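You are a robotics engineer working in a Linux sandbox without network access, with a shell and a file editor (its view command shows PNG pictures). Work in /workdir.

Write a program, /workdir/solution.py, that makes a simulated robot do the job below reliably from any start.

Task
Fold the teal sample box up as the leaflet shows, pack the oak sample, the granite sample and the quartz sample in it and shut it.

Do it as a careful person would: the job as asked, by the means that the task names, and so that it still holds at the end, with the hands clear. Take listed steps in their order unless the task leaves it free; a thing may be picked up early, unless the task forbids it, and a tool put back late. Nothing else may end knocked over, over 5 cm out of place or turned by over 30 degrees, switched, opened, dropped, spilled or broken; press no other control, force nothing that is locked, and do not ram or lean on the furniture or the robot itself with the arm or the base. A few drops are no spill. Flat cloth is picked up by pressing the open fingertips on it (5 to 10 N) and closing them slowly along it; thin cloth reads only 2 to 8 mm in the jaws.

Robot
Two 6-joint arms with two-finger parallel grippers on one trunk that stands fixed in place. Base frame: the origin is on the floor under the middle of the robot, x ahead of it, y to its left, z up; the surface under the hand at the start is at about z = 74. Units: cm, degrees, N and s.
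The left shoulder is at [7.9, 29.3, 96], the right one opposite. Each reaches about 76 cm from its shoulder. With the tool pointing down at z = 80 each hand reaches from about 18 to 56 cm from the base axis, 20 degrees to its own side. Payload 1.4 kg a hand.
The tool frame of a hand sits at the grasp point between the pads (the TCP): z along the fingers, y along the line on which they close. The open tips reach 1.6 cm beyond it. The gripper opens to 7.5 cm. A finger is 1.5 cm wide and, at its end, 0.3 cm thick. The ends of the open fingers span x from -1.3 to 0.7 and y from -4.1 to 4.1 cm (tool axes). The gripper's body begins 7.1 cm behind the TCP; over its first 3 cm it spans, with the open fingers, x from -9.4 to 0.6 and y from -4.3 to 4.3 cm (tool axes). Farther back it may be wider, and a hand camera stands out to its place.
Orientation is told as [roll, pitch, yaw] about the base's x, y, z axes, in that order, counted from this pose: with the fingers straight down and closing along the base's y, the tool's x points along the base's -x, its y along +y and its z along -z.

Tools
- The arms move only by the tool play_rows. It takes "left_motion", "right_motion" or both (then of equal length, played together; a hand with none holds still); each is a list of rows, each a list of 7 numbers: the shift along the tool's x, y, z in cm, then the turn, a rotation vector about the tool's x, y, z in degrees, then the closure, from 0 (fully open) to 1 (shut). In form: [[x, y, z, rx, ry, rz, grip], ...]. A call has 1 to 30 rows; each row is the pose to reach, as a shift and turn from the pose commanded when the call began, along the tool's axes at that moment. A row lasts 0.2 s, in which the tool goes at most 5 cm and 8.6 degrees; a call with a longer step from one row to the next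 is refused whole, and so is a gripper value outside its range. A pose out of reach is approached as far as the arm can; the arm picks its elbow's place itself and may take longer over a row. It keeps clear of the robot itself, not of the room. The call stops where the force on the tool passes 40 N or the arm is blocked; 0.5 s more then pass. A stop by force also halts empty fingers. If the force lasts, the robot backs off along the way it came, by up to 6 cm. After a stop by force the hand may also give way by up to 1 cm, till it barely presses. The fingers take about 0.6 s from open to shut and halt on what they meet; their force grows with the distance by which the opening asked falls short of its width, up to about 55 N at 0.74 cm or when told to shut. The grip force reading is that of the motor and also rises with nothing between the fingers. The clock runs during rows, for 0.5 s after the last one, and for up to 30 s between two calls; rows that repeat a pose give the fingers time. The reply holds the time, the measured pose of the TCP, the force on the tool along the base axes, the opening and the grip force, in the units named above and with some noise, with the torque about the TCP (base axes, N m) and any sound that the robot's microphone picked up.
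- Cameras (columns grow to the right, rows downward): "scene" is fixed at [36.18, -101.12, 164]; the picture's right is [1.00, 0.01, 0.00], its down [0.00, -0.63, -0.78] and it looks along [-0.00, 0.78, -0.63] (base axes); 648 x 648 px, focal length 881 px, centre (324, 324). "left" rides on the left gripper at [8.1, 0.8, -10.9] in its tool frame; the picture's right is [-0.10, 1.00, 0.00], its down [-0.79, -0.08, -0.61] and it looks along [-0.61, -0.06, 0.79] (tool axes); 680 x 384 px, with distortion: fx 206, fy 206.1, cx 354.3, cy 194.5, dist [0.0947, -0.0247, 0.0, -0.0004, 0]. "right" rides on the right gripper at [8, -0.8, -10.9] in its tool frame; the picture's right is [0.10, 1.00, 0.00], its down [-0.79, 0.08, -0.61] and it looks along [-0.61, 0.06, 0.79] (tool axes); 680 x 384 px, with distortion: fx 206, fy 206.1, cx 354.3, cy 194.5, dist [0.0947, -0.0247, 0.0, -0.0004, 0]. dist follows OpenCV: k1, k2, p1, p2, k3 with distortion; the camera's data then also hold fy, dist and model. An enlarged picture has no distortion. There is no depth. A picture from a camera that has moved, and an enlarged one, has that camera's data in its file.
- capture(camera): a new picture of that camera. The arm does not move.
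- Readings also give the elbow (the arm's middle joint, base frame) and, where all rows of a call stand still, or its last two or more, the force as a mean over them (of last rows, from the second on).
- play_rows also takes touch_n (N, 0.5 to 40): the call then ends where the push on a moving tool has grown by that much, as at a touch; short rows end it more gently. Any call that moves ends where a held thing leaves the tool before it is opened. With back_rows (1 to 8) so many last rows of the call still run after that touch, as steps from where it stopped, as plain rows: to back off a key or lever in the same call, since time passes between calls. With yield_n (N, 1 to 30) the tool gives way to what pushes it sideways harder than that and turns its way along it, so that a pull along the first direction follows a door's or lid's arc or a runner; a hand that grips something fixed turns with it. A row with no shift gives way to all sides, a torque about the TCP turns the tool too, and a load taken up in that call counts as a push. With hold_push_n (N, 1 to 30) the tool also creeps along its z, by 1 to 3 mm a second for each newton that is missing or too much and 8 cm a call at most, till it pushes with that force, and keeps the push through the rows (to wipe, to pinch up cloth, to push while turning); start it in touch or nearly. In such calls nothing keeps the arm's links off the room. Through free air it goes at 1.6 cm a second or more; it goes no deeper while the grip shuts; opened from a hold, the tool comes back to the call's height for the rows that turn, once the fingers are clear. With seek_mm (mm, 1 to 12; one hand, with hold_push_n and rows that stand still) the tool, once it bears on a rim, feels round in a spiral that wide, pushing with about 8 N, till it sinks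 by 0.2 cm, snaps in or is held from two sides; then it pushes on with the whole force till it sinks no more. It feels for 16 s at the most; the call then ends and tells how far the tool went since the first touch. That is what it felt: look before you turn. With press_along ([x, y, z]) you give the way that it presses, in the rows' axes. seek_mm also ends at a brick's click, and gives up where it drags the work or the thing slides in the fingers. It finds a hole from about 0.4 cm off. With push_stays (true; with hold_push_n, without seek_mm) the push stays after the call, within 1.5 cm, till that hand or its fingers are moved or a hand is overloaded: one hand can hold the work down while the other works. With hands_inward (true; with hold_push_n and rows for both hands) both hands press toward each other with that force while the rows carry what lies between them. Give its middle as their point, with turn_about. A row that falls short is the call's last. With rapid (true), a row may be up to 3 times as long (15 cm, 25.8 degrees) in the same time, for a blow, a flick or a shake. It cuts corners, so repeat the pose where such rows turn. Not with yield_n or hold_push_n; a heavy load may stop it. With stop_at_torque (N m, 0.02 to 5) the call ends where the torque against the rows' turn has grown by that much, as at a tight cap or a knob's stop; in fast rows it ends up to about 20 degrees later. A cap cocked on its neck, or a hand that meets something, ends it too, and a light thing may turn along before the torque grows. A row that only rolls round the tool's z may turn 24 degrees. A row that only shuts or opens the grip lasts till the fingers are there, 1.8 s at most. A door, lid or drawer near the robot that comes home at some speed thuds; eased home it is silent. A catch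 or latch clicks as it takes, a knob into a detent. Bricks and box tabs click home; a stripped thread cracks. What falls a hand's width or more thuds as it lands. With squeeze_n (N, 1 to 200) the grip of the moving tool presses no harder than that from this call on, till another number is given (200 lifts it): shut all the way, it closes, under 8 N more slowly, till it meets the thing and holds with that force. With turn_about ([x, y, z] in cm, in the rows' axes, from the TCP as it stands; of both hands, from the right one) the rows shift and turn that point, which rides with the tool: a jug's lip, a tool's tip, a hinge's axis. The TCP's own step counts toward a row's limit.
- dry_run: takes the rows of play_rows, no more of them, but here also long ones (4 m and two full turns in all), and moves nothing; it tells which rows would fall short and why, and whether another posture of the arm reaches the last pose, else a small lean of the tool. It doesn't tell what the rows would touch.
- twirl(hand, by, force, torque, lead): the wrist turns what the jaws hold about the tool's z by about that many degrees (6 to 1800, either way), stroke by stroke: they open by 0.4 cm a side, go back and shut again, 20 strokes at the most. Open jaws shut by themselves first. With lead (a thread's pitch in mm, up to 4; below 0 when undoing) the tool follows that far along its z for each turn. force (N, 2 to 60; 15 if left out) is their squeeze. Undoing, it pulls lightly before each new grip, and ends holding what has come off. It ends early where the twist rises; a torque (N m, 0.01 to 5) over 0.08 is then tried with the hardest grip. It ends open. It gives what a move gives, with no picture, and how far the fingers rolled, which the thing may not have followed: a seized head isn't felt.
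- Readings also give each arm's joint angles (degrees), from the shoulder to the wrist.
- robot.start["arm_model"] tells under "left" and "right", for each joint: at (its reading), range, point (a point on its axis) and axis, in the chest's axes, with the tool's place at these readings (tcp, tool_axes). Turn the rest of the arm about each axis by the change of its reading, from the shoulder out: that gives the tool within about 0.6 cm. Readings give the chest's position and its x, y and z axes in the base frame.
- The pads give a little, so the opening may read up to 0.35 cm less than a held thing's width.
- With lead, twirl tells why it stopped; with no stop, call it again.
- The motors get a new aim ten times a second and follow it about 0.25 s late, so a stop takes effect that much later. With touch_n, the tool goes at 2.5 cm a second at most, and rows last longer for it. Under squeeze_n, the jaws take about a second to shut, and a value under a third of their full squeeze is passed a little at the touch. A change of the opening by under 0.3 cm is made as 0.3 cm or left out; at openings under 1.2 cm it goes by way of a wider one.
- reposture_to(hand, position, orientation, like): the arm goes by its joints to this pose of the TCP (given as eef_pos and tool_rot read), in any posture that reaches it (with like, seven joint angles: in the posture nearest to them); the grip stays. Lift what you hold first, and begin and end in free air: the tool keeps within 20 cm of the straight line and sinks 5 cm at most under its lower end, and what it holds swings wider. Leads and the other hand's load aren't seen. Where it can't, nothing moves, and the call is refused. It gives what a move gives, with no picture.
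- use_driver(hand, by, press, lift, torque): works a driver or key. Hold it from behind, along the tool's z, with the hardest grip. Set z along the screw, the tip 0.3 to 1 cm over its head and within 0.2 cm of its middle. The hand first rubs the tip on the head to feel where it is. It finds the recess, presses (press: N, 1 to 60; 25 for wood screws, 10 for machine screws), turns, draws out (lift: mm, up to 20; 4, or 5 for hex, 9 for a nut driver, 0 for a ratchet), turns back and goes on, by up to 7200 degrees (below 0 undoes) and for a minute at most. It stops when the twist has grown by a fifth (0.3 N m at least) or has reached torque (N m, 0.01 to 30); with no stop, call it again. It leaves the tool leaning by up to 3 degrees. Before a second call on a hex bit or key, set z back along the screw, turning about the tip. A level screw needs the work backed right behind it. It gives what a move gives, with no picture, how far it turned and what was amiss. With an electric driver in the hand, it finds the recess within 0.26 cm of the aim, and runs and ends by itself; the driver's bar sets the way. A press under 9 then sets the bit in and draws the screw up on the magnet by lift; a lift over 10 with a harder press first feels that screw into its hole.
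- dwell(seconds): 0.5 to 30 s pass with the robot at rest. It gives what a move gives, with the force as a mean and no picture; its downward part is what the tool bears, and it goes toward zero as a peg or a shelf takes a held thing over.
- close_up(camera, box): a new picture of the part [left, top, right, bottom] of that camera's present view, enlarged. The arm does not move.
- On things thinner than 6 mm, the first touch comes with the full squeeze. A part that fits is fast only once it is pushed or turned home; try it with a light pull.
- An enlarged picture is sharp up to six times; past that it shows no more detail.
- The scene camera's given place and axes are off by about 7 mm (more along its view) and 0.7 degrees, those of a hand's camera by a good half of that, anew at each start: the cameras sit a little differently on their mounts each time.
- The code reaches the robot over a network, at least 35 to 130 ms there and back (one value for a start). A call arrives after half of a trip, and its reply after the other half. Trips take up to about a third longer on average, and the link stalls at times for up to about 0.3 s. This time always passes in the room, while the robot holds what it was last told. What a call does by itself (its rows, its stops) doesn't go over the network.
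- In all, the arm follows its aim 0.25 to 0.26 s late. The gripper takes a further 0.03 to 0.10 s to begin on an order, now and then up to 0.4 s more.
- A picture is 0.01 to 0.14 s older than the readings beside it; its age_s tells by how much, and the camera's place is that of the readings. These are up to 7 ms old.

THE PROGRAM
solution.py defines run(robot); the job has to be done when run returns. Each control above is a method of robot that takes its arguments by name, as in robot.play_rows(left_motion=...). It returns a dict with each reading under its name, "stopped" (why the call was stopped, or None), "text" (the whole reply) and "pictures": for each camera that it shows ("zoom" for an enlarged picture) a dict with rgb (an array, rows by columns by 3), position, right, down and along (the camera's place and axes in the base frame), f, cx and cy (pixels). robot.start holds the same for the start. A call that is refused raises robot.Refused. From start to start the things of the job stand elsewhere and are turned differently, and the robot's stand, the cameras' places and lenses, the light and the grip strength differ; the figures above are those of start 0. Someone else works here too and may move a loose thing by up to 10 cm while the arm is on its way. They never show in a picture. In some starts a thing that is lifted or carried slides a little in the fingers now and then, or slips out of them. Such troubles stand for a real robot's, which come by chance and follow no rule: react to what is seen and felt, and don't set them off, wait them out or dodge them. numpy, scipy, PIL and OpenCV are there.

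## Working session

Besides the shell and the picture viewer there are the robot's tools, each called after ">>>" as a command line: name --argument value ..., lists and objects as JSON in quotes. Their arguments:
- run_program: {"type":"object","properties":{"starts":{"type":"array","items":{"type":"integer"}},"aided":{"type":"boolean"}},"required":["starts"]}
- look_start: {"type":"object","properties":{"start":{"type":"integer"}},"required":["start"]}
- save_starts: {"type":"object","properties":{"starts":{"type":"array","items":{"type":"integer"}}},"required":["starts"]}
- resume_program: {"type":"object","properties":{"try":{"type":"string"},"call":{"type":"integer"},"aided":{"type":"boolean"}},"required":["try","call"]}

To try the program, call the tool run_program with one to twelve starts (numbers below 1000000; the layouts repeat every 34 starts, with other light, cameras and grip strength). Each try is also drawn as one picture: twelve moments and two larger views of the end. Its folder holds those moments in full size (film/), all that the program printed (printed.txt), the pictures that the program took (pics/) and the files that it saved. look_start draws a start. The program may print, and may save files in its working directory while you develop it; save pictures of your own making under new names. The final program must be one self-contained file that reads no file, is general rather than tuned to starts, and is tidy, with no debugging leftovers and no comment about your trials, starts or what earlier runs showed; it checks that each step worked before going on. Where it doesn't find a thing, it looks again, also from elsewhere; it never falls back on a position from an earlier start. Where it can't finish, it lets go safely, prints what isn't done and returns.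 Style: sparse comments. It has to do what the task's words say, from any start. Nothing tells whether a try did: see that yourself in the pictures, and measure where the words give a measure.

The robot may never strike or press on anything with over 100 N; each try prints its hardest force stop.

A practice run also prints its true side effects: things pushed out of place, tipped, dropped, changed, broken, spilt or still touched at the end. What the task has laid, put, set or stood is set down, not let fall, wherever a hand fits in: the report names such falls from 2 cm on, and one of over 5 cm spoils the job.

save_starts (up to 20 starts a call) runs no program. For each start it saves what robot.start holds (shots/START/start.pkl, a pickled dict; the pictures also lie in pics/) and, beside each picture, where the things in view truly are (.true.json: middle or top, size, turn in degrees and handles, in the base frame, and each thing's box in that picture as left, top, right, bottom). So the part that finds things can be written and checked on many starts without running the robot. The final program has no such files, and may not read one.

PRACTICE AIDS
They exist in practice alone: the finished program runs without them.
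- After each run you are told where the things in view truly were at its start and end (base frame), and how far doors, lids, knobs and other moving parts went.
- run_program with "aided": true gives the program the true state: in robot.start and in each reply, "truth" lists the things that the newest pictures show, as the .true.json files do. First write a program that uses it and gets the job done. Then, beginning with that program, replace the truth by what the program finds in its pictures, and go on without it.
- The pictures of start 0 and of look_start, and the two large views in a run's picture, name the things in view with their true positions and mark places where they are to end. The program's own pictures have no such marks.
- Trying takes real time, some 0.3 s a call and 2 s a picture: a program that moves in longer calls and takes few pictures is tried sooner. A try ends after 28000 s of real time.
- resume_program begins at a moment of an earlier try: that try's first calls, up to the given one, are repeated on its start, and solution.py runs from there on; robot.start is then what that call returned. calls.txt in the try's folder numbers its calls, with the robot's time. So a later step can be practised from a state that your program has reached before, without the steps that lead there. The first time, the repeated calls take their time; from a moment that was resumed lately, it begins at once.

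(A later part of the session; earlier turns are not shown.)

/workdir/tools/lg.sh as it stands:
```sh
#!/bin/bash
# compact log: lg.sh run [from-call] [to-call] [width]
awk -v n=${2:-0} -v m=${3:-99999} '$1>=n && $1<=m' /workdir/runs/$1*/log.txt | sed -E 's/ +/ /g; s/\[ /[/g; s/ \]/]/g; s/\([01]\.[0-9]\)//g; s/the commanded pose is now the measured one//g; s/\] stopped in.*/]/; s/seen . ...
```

```bash
cd /workdir; tools/lg.sh 085_start13 278 470 170
```

```text
284 hold l tip [38.1 1.6 74.] rpy [-12. 7. 29.] F [-0.5 -0.2 15.] w 0.00 [38. 1.2 74.3]
290 rolled r tip [37.7 -6.8 75.6] rpy [2. -14. 2.] F [-1.6 -0.2 4.3] w 2.69 [-0.6 0.3 0.2]
291 TRUE [38.1 0. 2.] ls 90 rs 92 lfe 90 rfe 90 lbe -24 rbe -12 fw 88 wt 92 iw 61
296 low r tip [38. -7. 75.1] rpy [-0. -14. 2.] F [-2.3 1.6 2.] w 2.69 [-0.3 0.1 -0.2]
297 TRUE [38.1 0. 2.] ls 90 rs 92 lfe 90 rfe 90 lbe -24 rbe -12 fw 89 wt 97 iw 60
298 pinch r tip [37.9 -7.5 75.3] rpy [0. -14. 1.] F [0.6 0.4 1.8] w 0.83
299 TRUE [38.1 0. 2.] ls 90 rs 92 lfe 90 rfe 90 lbe -24 rbe -12 fw 90 wt 71 iw 110
300 eased r tip [37.9 -7.5 75.3] rpy [0. -14. 2.] F [0.7 0.3 1.3] w 0.90 18.1
301 eased r tip [37.9 -7.5 75.3] rpy [0. -14. 2.] F [0.8 0.4 1.4] w 0.91 10.9
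302 !! ['heard: click, click'] None [-0.2, -0.6, 16.0] [1.1, 1.2, 16.3]
302 seated r tip [37.5 -7.7 74.1] rpy [0. -13. 2.] F [1.4 1.4 15.9] w 0.91 click, click
303 TRUE [38.1 0. 2.] ls 90 rs 92 lfe 90 rfe 90 lbe -24 rbe -12 fw 90 wt 80 iw 100
315 seen TRUE [38.1 0. 2.] ls 90 rs 92 lfe 90 rfe 90 lbe -24 rbe -12 fw 90 wt 80 iw 99
315 rolling the front wall [('latch', None)] [3.6]
325 landed r tip [38.5 -7.3 79.5] rpy [0. 0. -63.] F [0.1 -0.1 0.2] w 0.00 [38.4 -7.4 79.5]
326 latch r tip [38.3 -7.7 79.] rpy [-1. -0. -63.] F [-0.1 0.4 11.2] w 0.00 [38.4 -7.4 79.5] None
327 TRUE [38.1 0. 2.] ls 90 rs 92 lfe 90 rfe 90 lbe -24 rbe -12 fw 90 wt 80 iw 99
328 latch r tip [38.2 -7.7 78.8] rpy [-1. -0. -63.] F [-0.1 1.5 16.4] w 0.00 [38.4 -7.4 79.5] None
329 TRUE [38.1 0. 2.] ls 90 rs 92 lfe 90 rfe 90 lbe -24 rbe -12 fw 89 wt 86 iw 93
330 latch r tip [37.9 -7.8 78.5] rpy [-1. -0. -63.] F [0.4 0.7 23.2] w 0.00 [38.4 -7.4 79.5] None
331 TRUE [38.1 0. 2.] ls 90 rs 92 lfe 90 rfe 90 lbe -24 rbe -12 fw 89 wt 92 iw 87
339 seen TRUE [38.1 0. 2.] ls 90 rs 92 lfe 90 rfe 90 lbe -24 rbe -12 fw 89 wt 92 iw 87
339 turning the back ears in [('tuck_ear', 'left back ear'), ('tuck_ear', 'right back ear')] [0.5 0.5]
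349 grip r tip [27. -7.9 75.1] rpy [3. -33. 90.] F [-0.1 0.3 2.1] w 0.24 [28.7 -6.1 76.6]
350 hold r tip [27. -8. 75.1] rpy [3. -33. 90.] F [-0.6 1.1 9.] w 0.24 [28.7 -6.1 76.6]
352 swept l tip [28.5 3.8 76.4] rpy [-11. -22. -73.] F [-0.2 -0.3 1.2] w 0.00 [30.7 4.5 76.2] [4.2 2.2 0.1]
352 hold r tip [27. -8. 75.1] rpy [3. -33. 90.] F [-0.1 1.3 8.1] w 0.24
353 TRUE [36.5 -3.8 2.] ls 92 rs 92 lfe 90 rfe 90 lbe -24 rbe -12 fw 89 wt 92 iw 87
365 seen TRUE [36.8 -4.1 2.] ls 92 rs 92 lfe 90 rfe 90 lbe -24 rbe -12 fw 89 wt 92 iw 87
365 turning the back ears in [('tuck_ear', 'left back ear'), ('tuck_ear', 'right back ear')] [0.7 0.4]
372 grip r tip [27.3 -10.1 76.4] rpy [-1. -31. 94.] F [-0.3 0.1 3.6] w 0.24 [27.5 -10.3 76.6]
373 hold r tip [27.1 -10.2 76.3] rpy [-0. -30. 93.] F [0. 1.7 13.] w 0.24 [27.5 -10.3 76.6]
376 swept l tip [28.5 0.1 76.6] rpy [5. -25. -136.] F [0.4 1.3 0.8] w 0.00 [30.2 0.8 76.2] [4.2 2.2 0.1]
376 hold r tip [27.1 -10.3 76.3] rpy [-0. -30. 93.] F [0.8 1.2 13.5] w 0.24
377 TRUE [36.6 -4.7 3.] ls 91 rs 92 lfe 90 rfe 90 lbe 166 rbe -12 fw 89 wt 92 iw 87
389 seen TRUE [36.6 -4.9 3.] ls 91 rs 92 lfe 90 rfe 90 lbe 89 rbe -12 fw 89 wt 92 iw 87
389 turning the back ears in [('tuck_ear', 'right back ear')] [0.5]
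399 grip r tip [49.7 -8.6 78.1] rpy [12. 41. -78.] F [-1.9 -3.6 19.3] w 0.00 [46.5 -10.2 76.6]
400 hold r tip [47.3 -11. 74.] rpy [2. 33. -87.] F [3.4 2.8 5.7] w 0.00 [46.5 -10.2 76.6]
404 swept l tip [47.4 -1.2 78.1] rpy [-9. 2. 76.] F [-1.8 1.8 0.6] w 0.00 [43.6 0.3 76.2] [-4.4 1.8 0.1]
404 hold r tip [47.3 -11. 74.] rpy [2. 33. -87.] F [3.4 2.4 5.7] w 0.00
405 TRUE [30.7 -3.7 1.] ls 91 rs 90 lfe 90 rfe 90 lbe 89 rbe -12 fw 89 wt 94 iw 85
417 seen TRUE [30.5 -3.6 2.] ls 91 rs 90 lfe 90 rfe 90 lbe 89 rbe -12 fw 89 wt 94 iw 85
417 turning the back ears in [('tuck_ear', 'right back ear')] [0.5]
428 grip r tip [41.1 -7.3 78.8] rpy [4. 45. -85.] F [-2.1 -4.5 21.3] w 0.00 [40.2 -9.2 76.6]
429 hold r tip [41.1 -7.8 78.7] rpy [2. 43. -86.] F [0.4 2.8 16.5] w 0.00 [40.2 -9.2 76.6]
432 swept l tip [40. 1. 77.3] rpy [-5. 0. 76.] F [-1.6 3. -0.3] w 0.00 [37.5 1.3 76.2] [-4.4 1.9 0.1]
432 hold r tip [41.3 -7.9 78.6] rpy [2. 43. -86.] F [0. 0. 18.1] w 0.00
433 TRUE [31.5 -1.9 -1.] ls 91 rs 91 lfe 90 rfe 90 lbe 89 rbe 172 fw 89 wt 94 iw 85
445 seen TRUE [29.8 -1.5 -5.] ls 91 rs 91 lfe 90 rfe 90 lbe 89 rbe 94 fw 89 wt 94 iw 85
445 raising the wings [('crease', 'left wing'), ('crease', 'right wing')] [-1. 2.]
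452 landed l tip [41.8 17.2 74.2] rpy [-2. 15. -96.] F [0.3 0.2 2.2] w 7.49 [0.1 -0.1 -0.]
456 bear l tip [41.3 17.3 73.9] rpy [-3. 15. -96.] F [6.2 -0.8 26.4] w 7.50 [-0.4 0. -0.3] [-0.4 0. -0.7] cop -2.2
457 clamp l tip [41.1 17.3 73.9] rpy [-3. 15. -96.] F [6.7 -0.8 26.4] w 6.42 18.1
458 rolled l tip [40.1 17.9 75.2] rpy [34. 13. -86.] F [9.4 1.2 23.4] w 5.06
467 seen TRUE [28.7 -1.9 -3.] ls 91 rs 91 lfe 90 rfe 90 lbe 88 rbe 94 fw 89 wt 94 iw 85 rw 26
467 raising the wings [('crease', 'left wing'), ('sweep', 'right wing')] [-1. 2.3]
```

View /workdir/runs/086_start21/film.png

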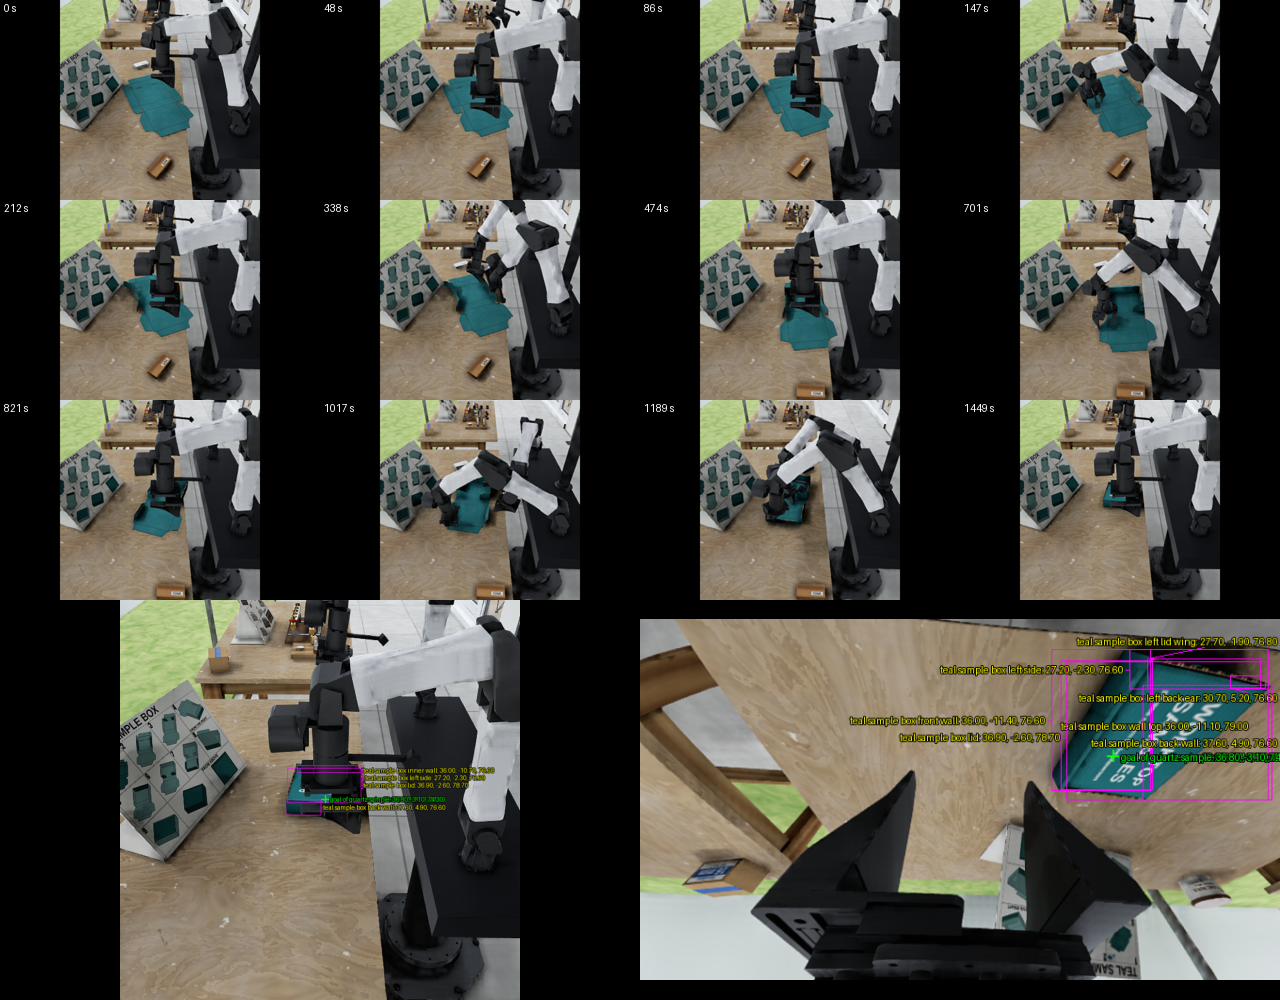

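```bash
cd /workdir; tools/lg.sh 086_start21 440 700 165 | grep -v "raising\|landed\|bear\|clamp\|rolled" | sed -E 's/ls 9.*iw [0-9]+//; s/w 0.00//'
```

```text
448 seen TRUE [35.3 -0.3 9.]  rw 93
448 station 1.5 [35. -8. -18.] 6
448 bring [35. -8. -18.] right side ['granite']
450 !! ["right hand : row 1 (row 1: the arm would meet the robot's body; short by 0.6 cm and 1.0 degrees)"] None [0.6, -0.3, -0.2] [-0.3, -0.2, -0.1]
451 !! ["right hand : row 1 (row 1: the arm would meet the robot's body; short by 0.6 cm and 1.0 degrees)"] None [1.5, 0.5, -0.2] [-0.2, 0.0, 0.7]
452 !! ["right hand : row 1 (row 1: the arm would meet the robot's body; short by 0.6 cm and 1.0 degrees)"] None [0.4, 0.6, 0.3] [0.3, 0.4, 1.4]
453 !! ["right hand : row 1 (row 1: the arm would meet the robot's body; short by 0.6 cm and 1.0 degrees)"] None [0.4, 0.3, -0.4] [0.5, 0.3, 1.7]
454 glance 1.02 granite [22.9 -21.3 88.7] [1.6 0.4 4.3] [34.6, -34.2, 75.0]
454 trouble: the granite sample is not where it was
465 seen TRUE [35.3 -0.3 9.]  rw 93
465 aside granite [22.9 -21.3 88.7]
465 bring [35. -8. -18.] right side ['granite']
468 !! ["right hand : row 1 (row 1: the arm would meet the robot's body; short by 0.4 cm and 1.0 degrees)"] None [1.0, 0.3, 0.2] [0.9, 0.8, 0.9]
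469 !! ["right hand : row 1 (row 1: the arm would meet the robot's body; short by 0.4 cm and 1.0 degrees)"] None [0.1, 1.1, 0.4] [0.8, 1.0, 1.4]
470 !! ["right hand : row 1 (row 1: the arm would meet the robot's body; short by 0.4 cm and 1.0 degrees)"] None [0.4, 0.0, -0.1] [1.0, -0.1, 1.2]
471 glance 1.03 granite [22.4 -23.4 100.] [2.1 0.5 11.3] [34.6, -34.2, 75.0]
471 trouble: the granite sample is not where it was
482 seen TRUE [35.3 -0.3 9.]  rw 93
482 aside granite [22.4 -23.4 100.]
482 bring [35. -8. -18.] right side []
492 grip r tip [45.1 1.7 75.9] rpy [-2. -10. 99.] F [-0.8 -0.7 0.3] w 0.24 [45.5 1.8 76.3]
502 seen TRUE [33.8 -8.3 -18.]  rw 93
525 seen TRUE [34. -8.5 -19.]  lw 26 rw 93
532 hold l tip [45.2 16.9 73.8] rpy [7. 12. 91.] F [1.2 -0.8 17.4]  [45.2 16.6 74.3]
536 down r tip [27.6 16.4 74.4] rpy [-15. -5. 101.] F [-1.4 -1.3 3.3]  [27.7 16.6 74.1]
537 gate r tip [33.2 14.5 76.4] rpy [-15. -5. 100.] F [-4.9 4.4 3.4]  105.0 -0.3 -0.2
538 gate r tip [32.8 14.4 75.4] rpy [-13. -6. 100.] F [-4.1 1.3 2.4]  135.0 1.5 -1.0
539 gate r tip [32.9 14.3 75.] rpy [-11. -6. 101.] F [-7.5 1.6 3.8]  135.0 1.4 -1.4
540 gate r tip [33. 14.3 74.9] rpy [-10. -7. 101.] F [-9.7 0.8 4.7]  135.0 1.2 -1.5
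541 gate r tip [33.6 13.8 74.7] rpy [-8. -7. 101.] F [-10.2 1.6 4.7]  135.0 0.5 -1.7
543 gate r tip [34.2 12.8 74.1] rpy [-8. -6. 101.] F [-5.2 0.1 10.7]  160.0 0.7 -1.4
543 swept r tip [34.2 12.8 74.1] rpy [-8. -6. 101.] F [-5.2 0.1 10.7]  [35.4 14. 75.6] [-1.7 0.5 13.]
554 seen TRUE [37.6 -9.6 -14.]  lw 56 rw 93
561 hold l tip [49.6 13.4 73.7] rpy [8. 12. 91.] F [-0.9 -0.4 16.4]  [49.7 13.1 74.3]
565 down r tip [28.4 13.1 74.3] rpy [-15. -6. 101.] F [-1.2 -0.1 4.4]  [28.5 12.9 74.1]
566 gate r tip [34. 11.1 76.] rpy [-15. -4. 100.] F [-7.2 -0.7 1.5]  105.0 -0.1 -0.6
567 gate r tip [33.7 10.9 75.1] rpy [-12. -5. 100.] F [-4.6 1.7 2.1]  135.0 1.5 -1.3
568 gate r tip [33.8 10.8 74.8] rpy [-11. -5. 101.] F [-8.1 0.4 3.9]  135.0 1.4 -1.5
569 gate r tip [34. 10.9 74.8] rpy [-9. -6. 101.] F [-9.2 0.1 4.2]  135.0 1.3 -1.5
570 gate r tip [34.6 10.2 74.5] rpy [-8. -6. 101.] F [-8.9 1.5 4.3]  135.0 0.5 -1.8
572 gate r tip [34.8 9.6 74.1] rpy [-7. -5. 101.] F [-6. -0.6 11.5]  160.0 1.3 -1.4
572 swept r tip [34.8 9.6 74.1] rpy [-7. -5. 101.] F [-6. -0.6 11.5]  [36.4 11.1 75.5] [-1.8 0.4 13.]
583 seen TRUE [40. -10.4 -10.]  lw 57 rw 93
590 hold l tip [50. 10.4 73.7] rpy [0. 14. 90.] F [-0. -0.4 16.6]  [50.2 10. 74.3]
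594 down r tip [31.4 13.2 76.5] rpy [-15. 5. 139.] F [0.1 0.1 0.7]  [31.2 13.1 76.5]
595 gate r tip [36.2 11.8 76.8] rpy [-16. 7. 138.] F [-4.1 -1.2 3.]  105.0 -1.0 0.2
596 gate r tip [34.8 11.2 74.4] rpy [-11. 4. 140.] F [-4.4 0.8 2.]  135.0 1.8 -2.0
597 gate r tip [34.9 11.2 74.2] rpy [-10. 3. 140.] F [-9.1 -0.3 3.4]  135.0 1.7 -2.2
598 gate r tip [35. 11.3 74.2] rpy [-9. 1. 141.] F [-9.5 0.4 5.8]  135.0 1.6 -2.2
599 gate r tip [35.1 11.3 74.2] rpy [-8. 0. 142.] F [-11.7 -0.7 5.6]  135.0 1.5 -2.2
601 gate r tip [35.7 10.8 74.1] rpy [-7. -1. 142.] F [-7.4 1. 13.5]  160.0 2.0 -1.5
601 swept r tip [35.7 10.8 74.1] rpy [-7. -1. 142.] F [-7.4 1. 13.5]  [37.8 12. 75.6] [-1.8 0.2 13.]
612 seen TRUE [41.1 -10.6 -9.]  lw 61 rw 93
619 hold l tip [51.1 13.2 73.6] rpy [8. 12. 91.] F [-0.8 -0.5 16.7]  [51.4 12.9 74.3]
623 down r tip [32.3 12.5 76.3] rpy [-5. 15. 159.] F [-0.1 -1.1 0.5]  [32.3 12.7 76.5]
624 gate r tip [36.5 11.6 76.5] rpy [-6. 16. 159.] F [-5.3 -1.7 1.6]  105.0 -0.5 -0.1
625 gate r tip [35.6 11.2 74.3] rpy [-3. 12. 160.] F [-5.5 -0.9 2.6]  135.0 1.8 -2.1
626 gate r tip [35.7 11.2 74.2] rpy [-1. 11. 161.] F [-8.6 -2.3 4.7]  135.0 1.7 -2.1
627 gate r tip [35.7 11.2 74.1] rpy [-1. 9. 162.] F [-10.8 -2.9 6.2]  135.0 1.7 -2.2
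628 gate r tip [36.1 11.1 74.2] rpy [-1. 8. 162.] F [-11. 0.1 4.9]  135.0 1.3 -2.2
630 gate r tip [36.5 10.7 74.1] rpy [-0. 7. 162.] F [-7.1 0.2 15.]  160.0 2.0 -1.4
630 swept r tip [36.5 10.7 74.1] rpy [-0. 7. 162.] F [-7.1 0.2 15.]  [38.6 11.8 75.6] [-1.8 0.2 13.]
641 seen TRUE [42.6 -10.9 -7.]  lw 61 rw 93
648 hold l tip [48.4 13.6 73.7] rpy [-12. -7. -29.] F [-0.6 -0.2 16.2]  [48.3 13.3 74.2]
652 down r tip [33.2 12.3 76.6] rpy [-13. 10. 159.] F [0.2 -0.2 0.3]  [33.2 12.1 76.5]
653 gate r tip [37.3 11. 76.3] rpy [-12. 11. 158.] F [-4. 0.2 0.4]  105.0 -0.4 -0.2
654 gate r tip [36.4 10.1 74.2] rpy [-8. 8. 160.] F [-5.8 -1.1 3.7]  135.0 1.8 -2.1
655 gate r tip [36.5 10.2 74.1] rpy [-7. 6. 160.] F [-8.5 -1.4 5.4]  135.0 1.8 -2.2
656 gate r tip [36.5 10.2 74.1] rpy [-7. 4. 161.] F [-10.1 -1.8 6.3]  135.0 1.7 -2.2
657 gate r tip [36.6 10.2 74.1] rpy [-6. 3. 162.] F [-11.8 -1.2 8.1]  135.0 1.6 -2.2
659 gate r tip [36.7 10. 74.] rpy [-6. 1. 162.] F [-8. 0.4 18.]  160.0 2.6 -1.5
659 swept r tip [36.7 10. 74.] rpy [-6. 1. 162.] F [-8. 0.4 18.]  [39.5 11.4 75.5] [-1.8 0.1 13.]
670 seen TRUE [43. -10.9 -7.]  lw 61 rw 93
677 hold l tip [52.6 15.7 73.6] rpy [-7. 12. 59.] F [0.9 -0.1 17.4]  [52.7 15.4 74.2]
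681 down r tip [33.5 12.2 76.4] rpy [-16. -0. 120.] F [-0.2 -0. 0.3]  [33.3 12. 76.5]
682 gate r tip [38. 11.3 77.] rpy [-18. 1. 119.] F [-4. -2.5 2.2]  105.0 -0.8 0.4
683 gate r tip [38.8 11. 76.] rpy [-16. 1. 119.] F [-4. -1. 3.9]  135.0 -0.2 -0.3
684 gate r tip [39.3 10.8 74.6] rpy [-15. 0. 120.] F [-2.7 -1.6 10.7]  160.0 0.3 -0.9
684 swept r tip [39.3 10.8 74.6] rpy [-15. 0. 120.] F [-2.7 -1.6 10.7]  [39.7 11.3 75.5] [-1.8 0.1 13.]
695 seen TRUE [43. -10.9 -7.]  lw 95 rw 93
```

```bash
cd /workdir; tools/lg.sh 085_start13 570 900 165 | grep -v "raising\|landed\|bear\|clamp\|rolled\|glance\|grip\|put" | sed -E 's/ls 9.*iw [0-9]+//; s/w 0.00//'; tools/lg.sh 086_start21 860 920 165 |  sed -E 's/ls 9.*iw [0-9]+//; s/w 0.00//'
```

```text
576 seen TRUE [34.9 -9.8 -20.]  lw 87 rw 94 f 26
583 hold r tip [41.6 3.6 73.9] rpy [-0. 0. -30.] F [-0.5 0.2 16.8]  [41.8 3.8 74.2]
587 down l tip [46.3 22.2 74.1] rpy [-12. 10. 39.] F [0. -0.1 0.5]  [46.2 22.2 74.1]
588 gate l tip [44.1 17.1 76.1] rpy [-12. 11. 39.] F [3.7 5.4 2.2]  105.0 0.2 -0.5
589 gate l tip [44. 17.1 75.3] rpy [-10. 9. 39.] F [3.5 5.4 1.9]  128.0 1.2 -1.1
590 gate l tip [43.9 16.6 75.1] rpy [-10. 8. 40.] F [3.9 7. 2.7]  128.0 0.7 -1.4
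591 gate l tip [43.4 15.4 74.9] rpy [-10. 8. 39.] F [1.8 3.9 1.]  128.0 -0.6 -1.6
591 swept l tip [43.4 15.4 74.9] rpy [-10. 8. 39.] F [1.8 3.9 1.]  [44. 15.8 76.5] [1.2 3.5 5.9]
602 seen TRUE [34.9 -9.8 -20.]  lw 87 rw 94 f 86
618 samples {'oak': ((1.3298307150141992), ([41.2, 43.5, 87.])), 'granite': ((1.4737784779608534), ([32.7, -35.3, 109.1])), 'quartz': ((1.589931372359485), ([44.4, -
618 packing the samples [('carry', 'oak')] [2.]
642 seen TRUE [34.9 -9.8 -20.]  lw 87 rw 94 f 86
642 packing the samples [('carry', 'granite')] [1.]
664 seen TRUE [34.8 -9.8 -19.]  lw 86 rw 94 f 86
664 packing the samples [('carry', 'quartz')] [1.]
691 seen TRUE [34.8 -9.8 -19.]  lw 86 rw 94 f 86
691 shutting the lid [('lift_lid', None)] [1.9]
707 seen TRUE [34.8 -9.8 -19.]  bw 12 l 3 lw 87 rw 94 f 86
707 shutting the lid [('shut', None)] [1.7]
712 swung l tip [35. -8.2 83.3] rpy [-3. 3. 61.] F [-0.2 3. 1.9]  [34.9 -9.5 83.3]
713 TRUE [33.5 -13.4 -21.]  bw 91 l 38 lw 87 rw 94 f 86
716 tuck r tip [32.7 -15.5 83.5] rpy [41. 10. -14.] F [-1.1 -1.1 -0.1]  [32.7 -15.7 83.2]
717 TRUE [33.4 -13.5 -21.]  bw 91 l 36 lw 87 rw 94 f 99
718 lower l tip [35.1 -7.9 81.4] rpy [-2. 1. 61.] F [0.6 3.7 3.1]  [34.7 -10. 81.9]
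718 tuck r tip [33.2 -15.8 81.5] rpy [41. 9. -13.] F [-0.1 -0.4 1.2]  [32.4 -16.3 80.8]
719 TRUE [33.1 -14.3 -19.]  bw 91 l 40 lw 87 rw 94 f 113
720 lower l tip [35. -6.9 80.] rpy [-0. -1. 61.] F [0.8 6.3 5.5]  [34.6 -10.3 80.8]
720 tuck r tip [33. -16.2 80.8] rpy [41. 9. -13.] F [-0.4 -1.6 1.6]  [32.4 -16.6 80.2]
721 TRUE [33.1 -14.5 -18.]  bw 91 l 42 lw 87 rw 94 f 114
725 pressed l tip [34.4 -7.6 79.5] rpy [0. 1. 62.] F [1.5 3.1 18.8]  [34.5 -10.5 79.2]
726 TRUE [32.5 -16.1 -20.]  bw 91 l 28 lw 87 rw 94 f 98
734 seen TRUE [32.5 -16.1 -20.]  bw 76 l 20 lw 87 rw 94 f 85
755 seen TRUE [32.5 -16.1 -20.]  bw 46 l 20 lw 87 rw 94 f 85
776 seen TRUE [32.5 -16.1 -20.]  bw 46 l 20 lw 87 rw 94 f 85
776 shutting the lid [('shut', None)] [1.8]
781 swung l tip [32.1 -15.6 83.5] rpy [-12. 3. 41.] F [-1.2 1.9 0.9]  [32.4 -15.7 83.3]
782 TRUE [32.5 -16.1 -20.]  bw 90 l 62 lw 88 rw 94 f 84
785 tuck r tip [33.9 -23.2 83.4] rpy [21. 21. -32.] F [-1.1 -1. 0.2]  [34. -23.3 83.2]
786 TRUE [32.5 -16.1 -20.]  bw 90 l 62 lw 88 rw 94 f 102
787 lower l tip [32. -15.8 81.9] rpy [-12. 3. 41.] F [0.4 0.1 2.5]  [32.2 -16.3 81.9]
787 tuck r tip [34. -23.5 81.4] rpy [21. 21. -32.] F [-0.8 -1.2 0.1]  [33.8 -23.9 80.8]
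788 TRUE [32.5 -16.1 -20.]  bw 87 l 76 lw 88 rw 94 f 106
789 lower l tip [31.9 -15.9 80.6] rpy [-11. 3. 41.] F [0.5 0.1 3.4]  [32.1 -16.6 80.8]
789 tuck r tip [34. -23.8 80.5] rpy [21. 20. -32.] F [-0.9 -2.2 0.]  [33.7 -24.2 80.2]
790 TRUE [32.5 -16. -19.]  bw 87 l 84 lw 88 rw 93 f 96
794 pressed l tip [31.7 -15.3 78.6] rpy [-10. 1. 41.] F [0.3 0.2 15.]  [32.1 -16.7 79.2]
795 TRUE [32.5 -16. -19.]  bw 88 l 95 lw 88 rw 93 f 87
803 seen TRUE [32.5 -16. -19.]  bw 88 l 94 lw 88 rw 93 f 85
809 seen TRUE [32.5 -16. -19.]  bw 88 l 94 lw 88 rw 93 f 85
865 seen TRUE [36.8 -2.9 -4.]  bw 12 lw 90 rw 93 f 68
865 shutting the lid [('shut', None)] [1.9]
870 swung l tip [37.4 -2. 83.6] rpy [13. 22. 79.] F [-1.5 1. 1.6]  [37.6 -2.1 83.3]
871 TRUE [36.8 -3.3 -6.]  bw 90 l 58 lw 90 rw 93 f 68
874 tuck r tip [37.4 -8.6 83.8] rpy [41. 17. -11.] F [-0.3 -1.9 0.8]  [37.2 -8.7 83.2]
875 TRUE [36.8 -3.3 -6.]  bw 90 l 60 lw 90 rw 93 f 107
876 lower l tip [37.3 -2.4 82.] rpy [13. 22. 80.] F [-1. 1. 1.8]  [37.6 -2.7 81.9]
876 tuck r tip [37.4 -9. 81.7] rpy [41. 17. -11.] F [-0.4 -2.5 1.]  [37.1 -9.4 80.8]
877 TRUE [36.8 -3.3 -6.]  bw 85 l 75 lw 90 rw 93 f 105
878 lower l tip [37.3 -2.7 81.] rpy [13. 21. 80.] F [-0.6 0.9 5.5]  [37.6 -3. 80.8]
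878 tuck r tip [37.4 -9.3 80.6] rpy [40. 17. -11.] F [-0.6 -3.6 -1.]  [37.1 -9.6 80.2]
879 TRUE [36.8 -3.3 -6.]  bw 86 l 80 lw 90 rw 92 f 105
883 pressed l tip [37.4 -2.2 78.7] rpy [13. 19. 80.] F [0.6 -0.1 14.1]  [37.6 -3.2 79.2]
884 TRUE [36.8 -3.3 -6.]  bw 88 l 95 lw 90 rw 92 f 85
892 seen TRUE [36.8 -3.3 -6.]  bw 88 l 95 lw 90 rw 92 f 85
898 seen TRUE [36.8 -3.3 -6.]  bw 88 l 95 lw 90 rw 92 f 85
```

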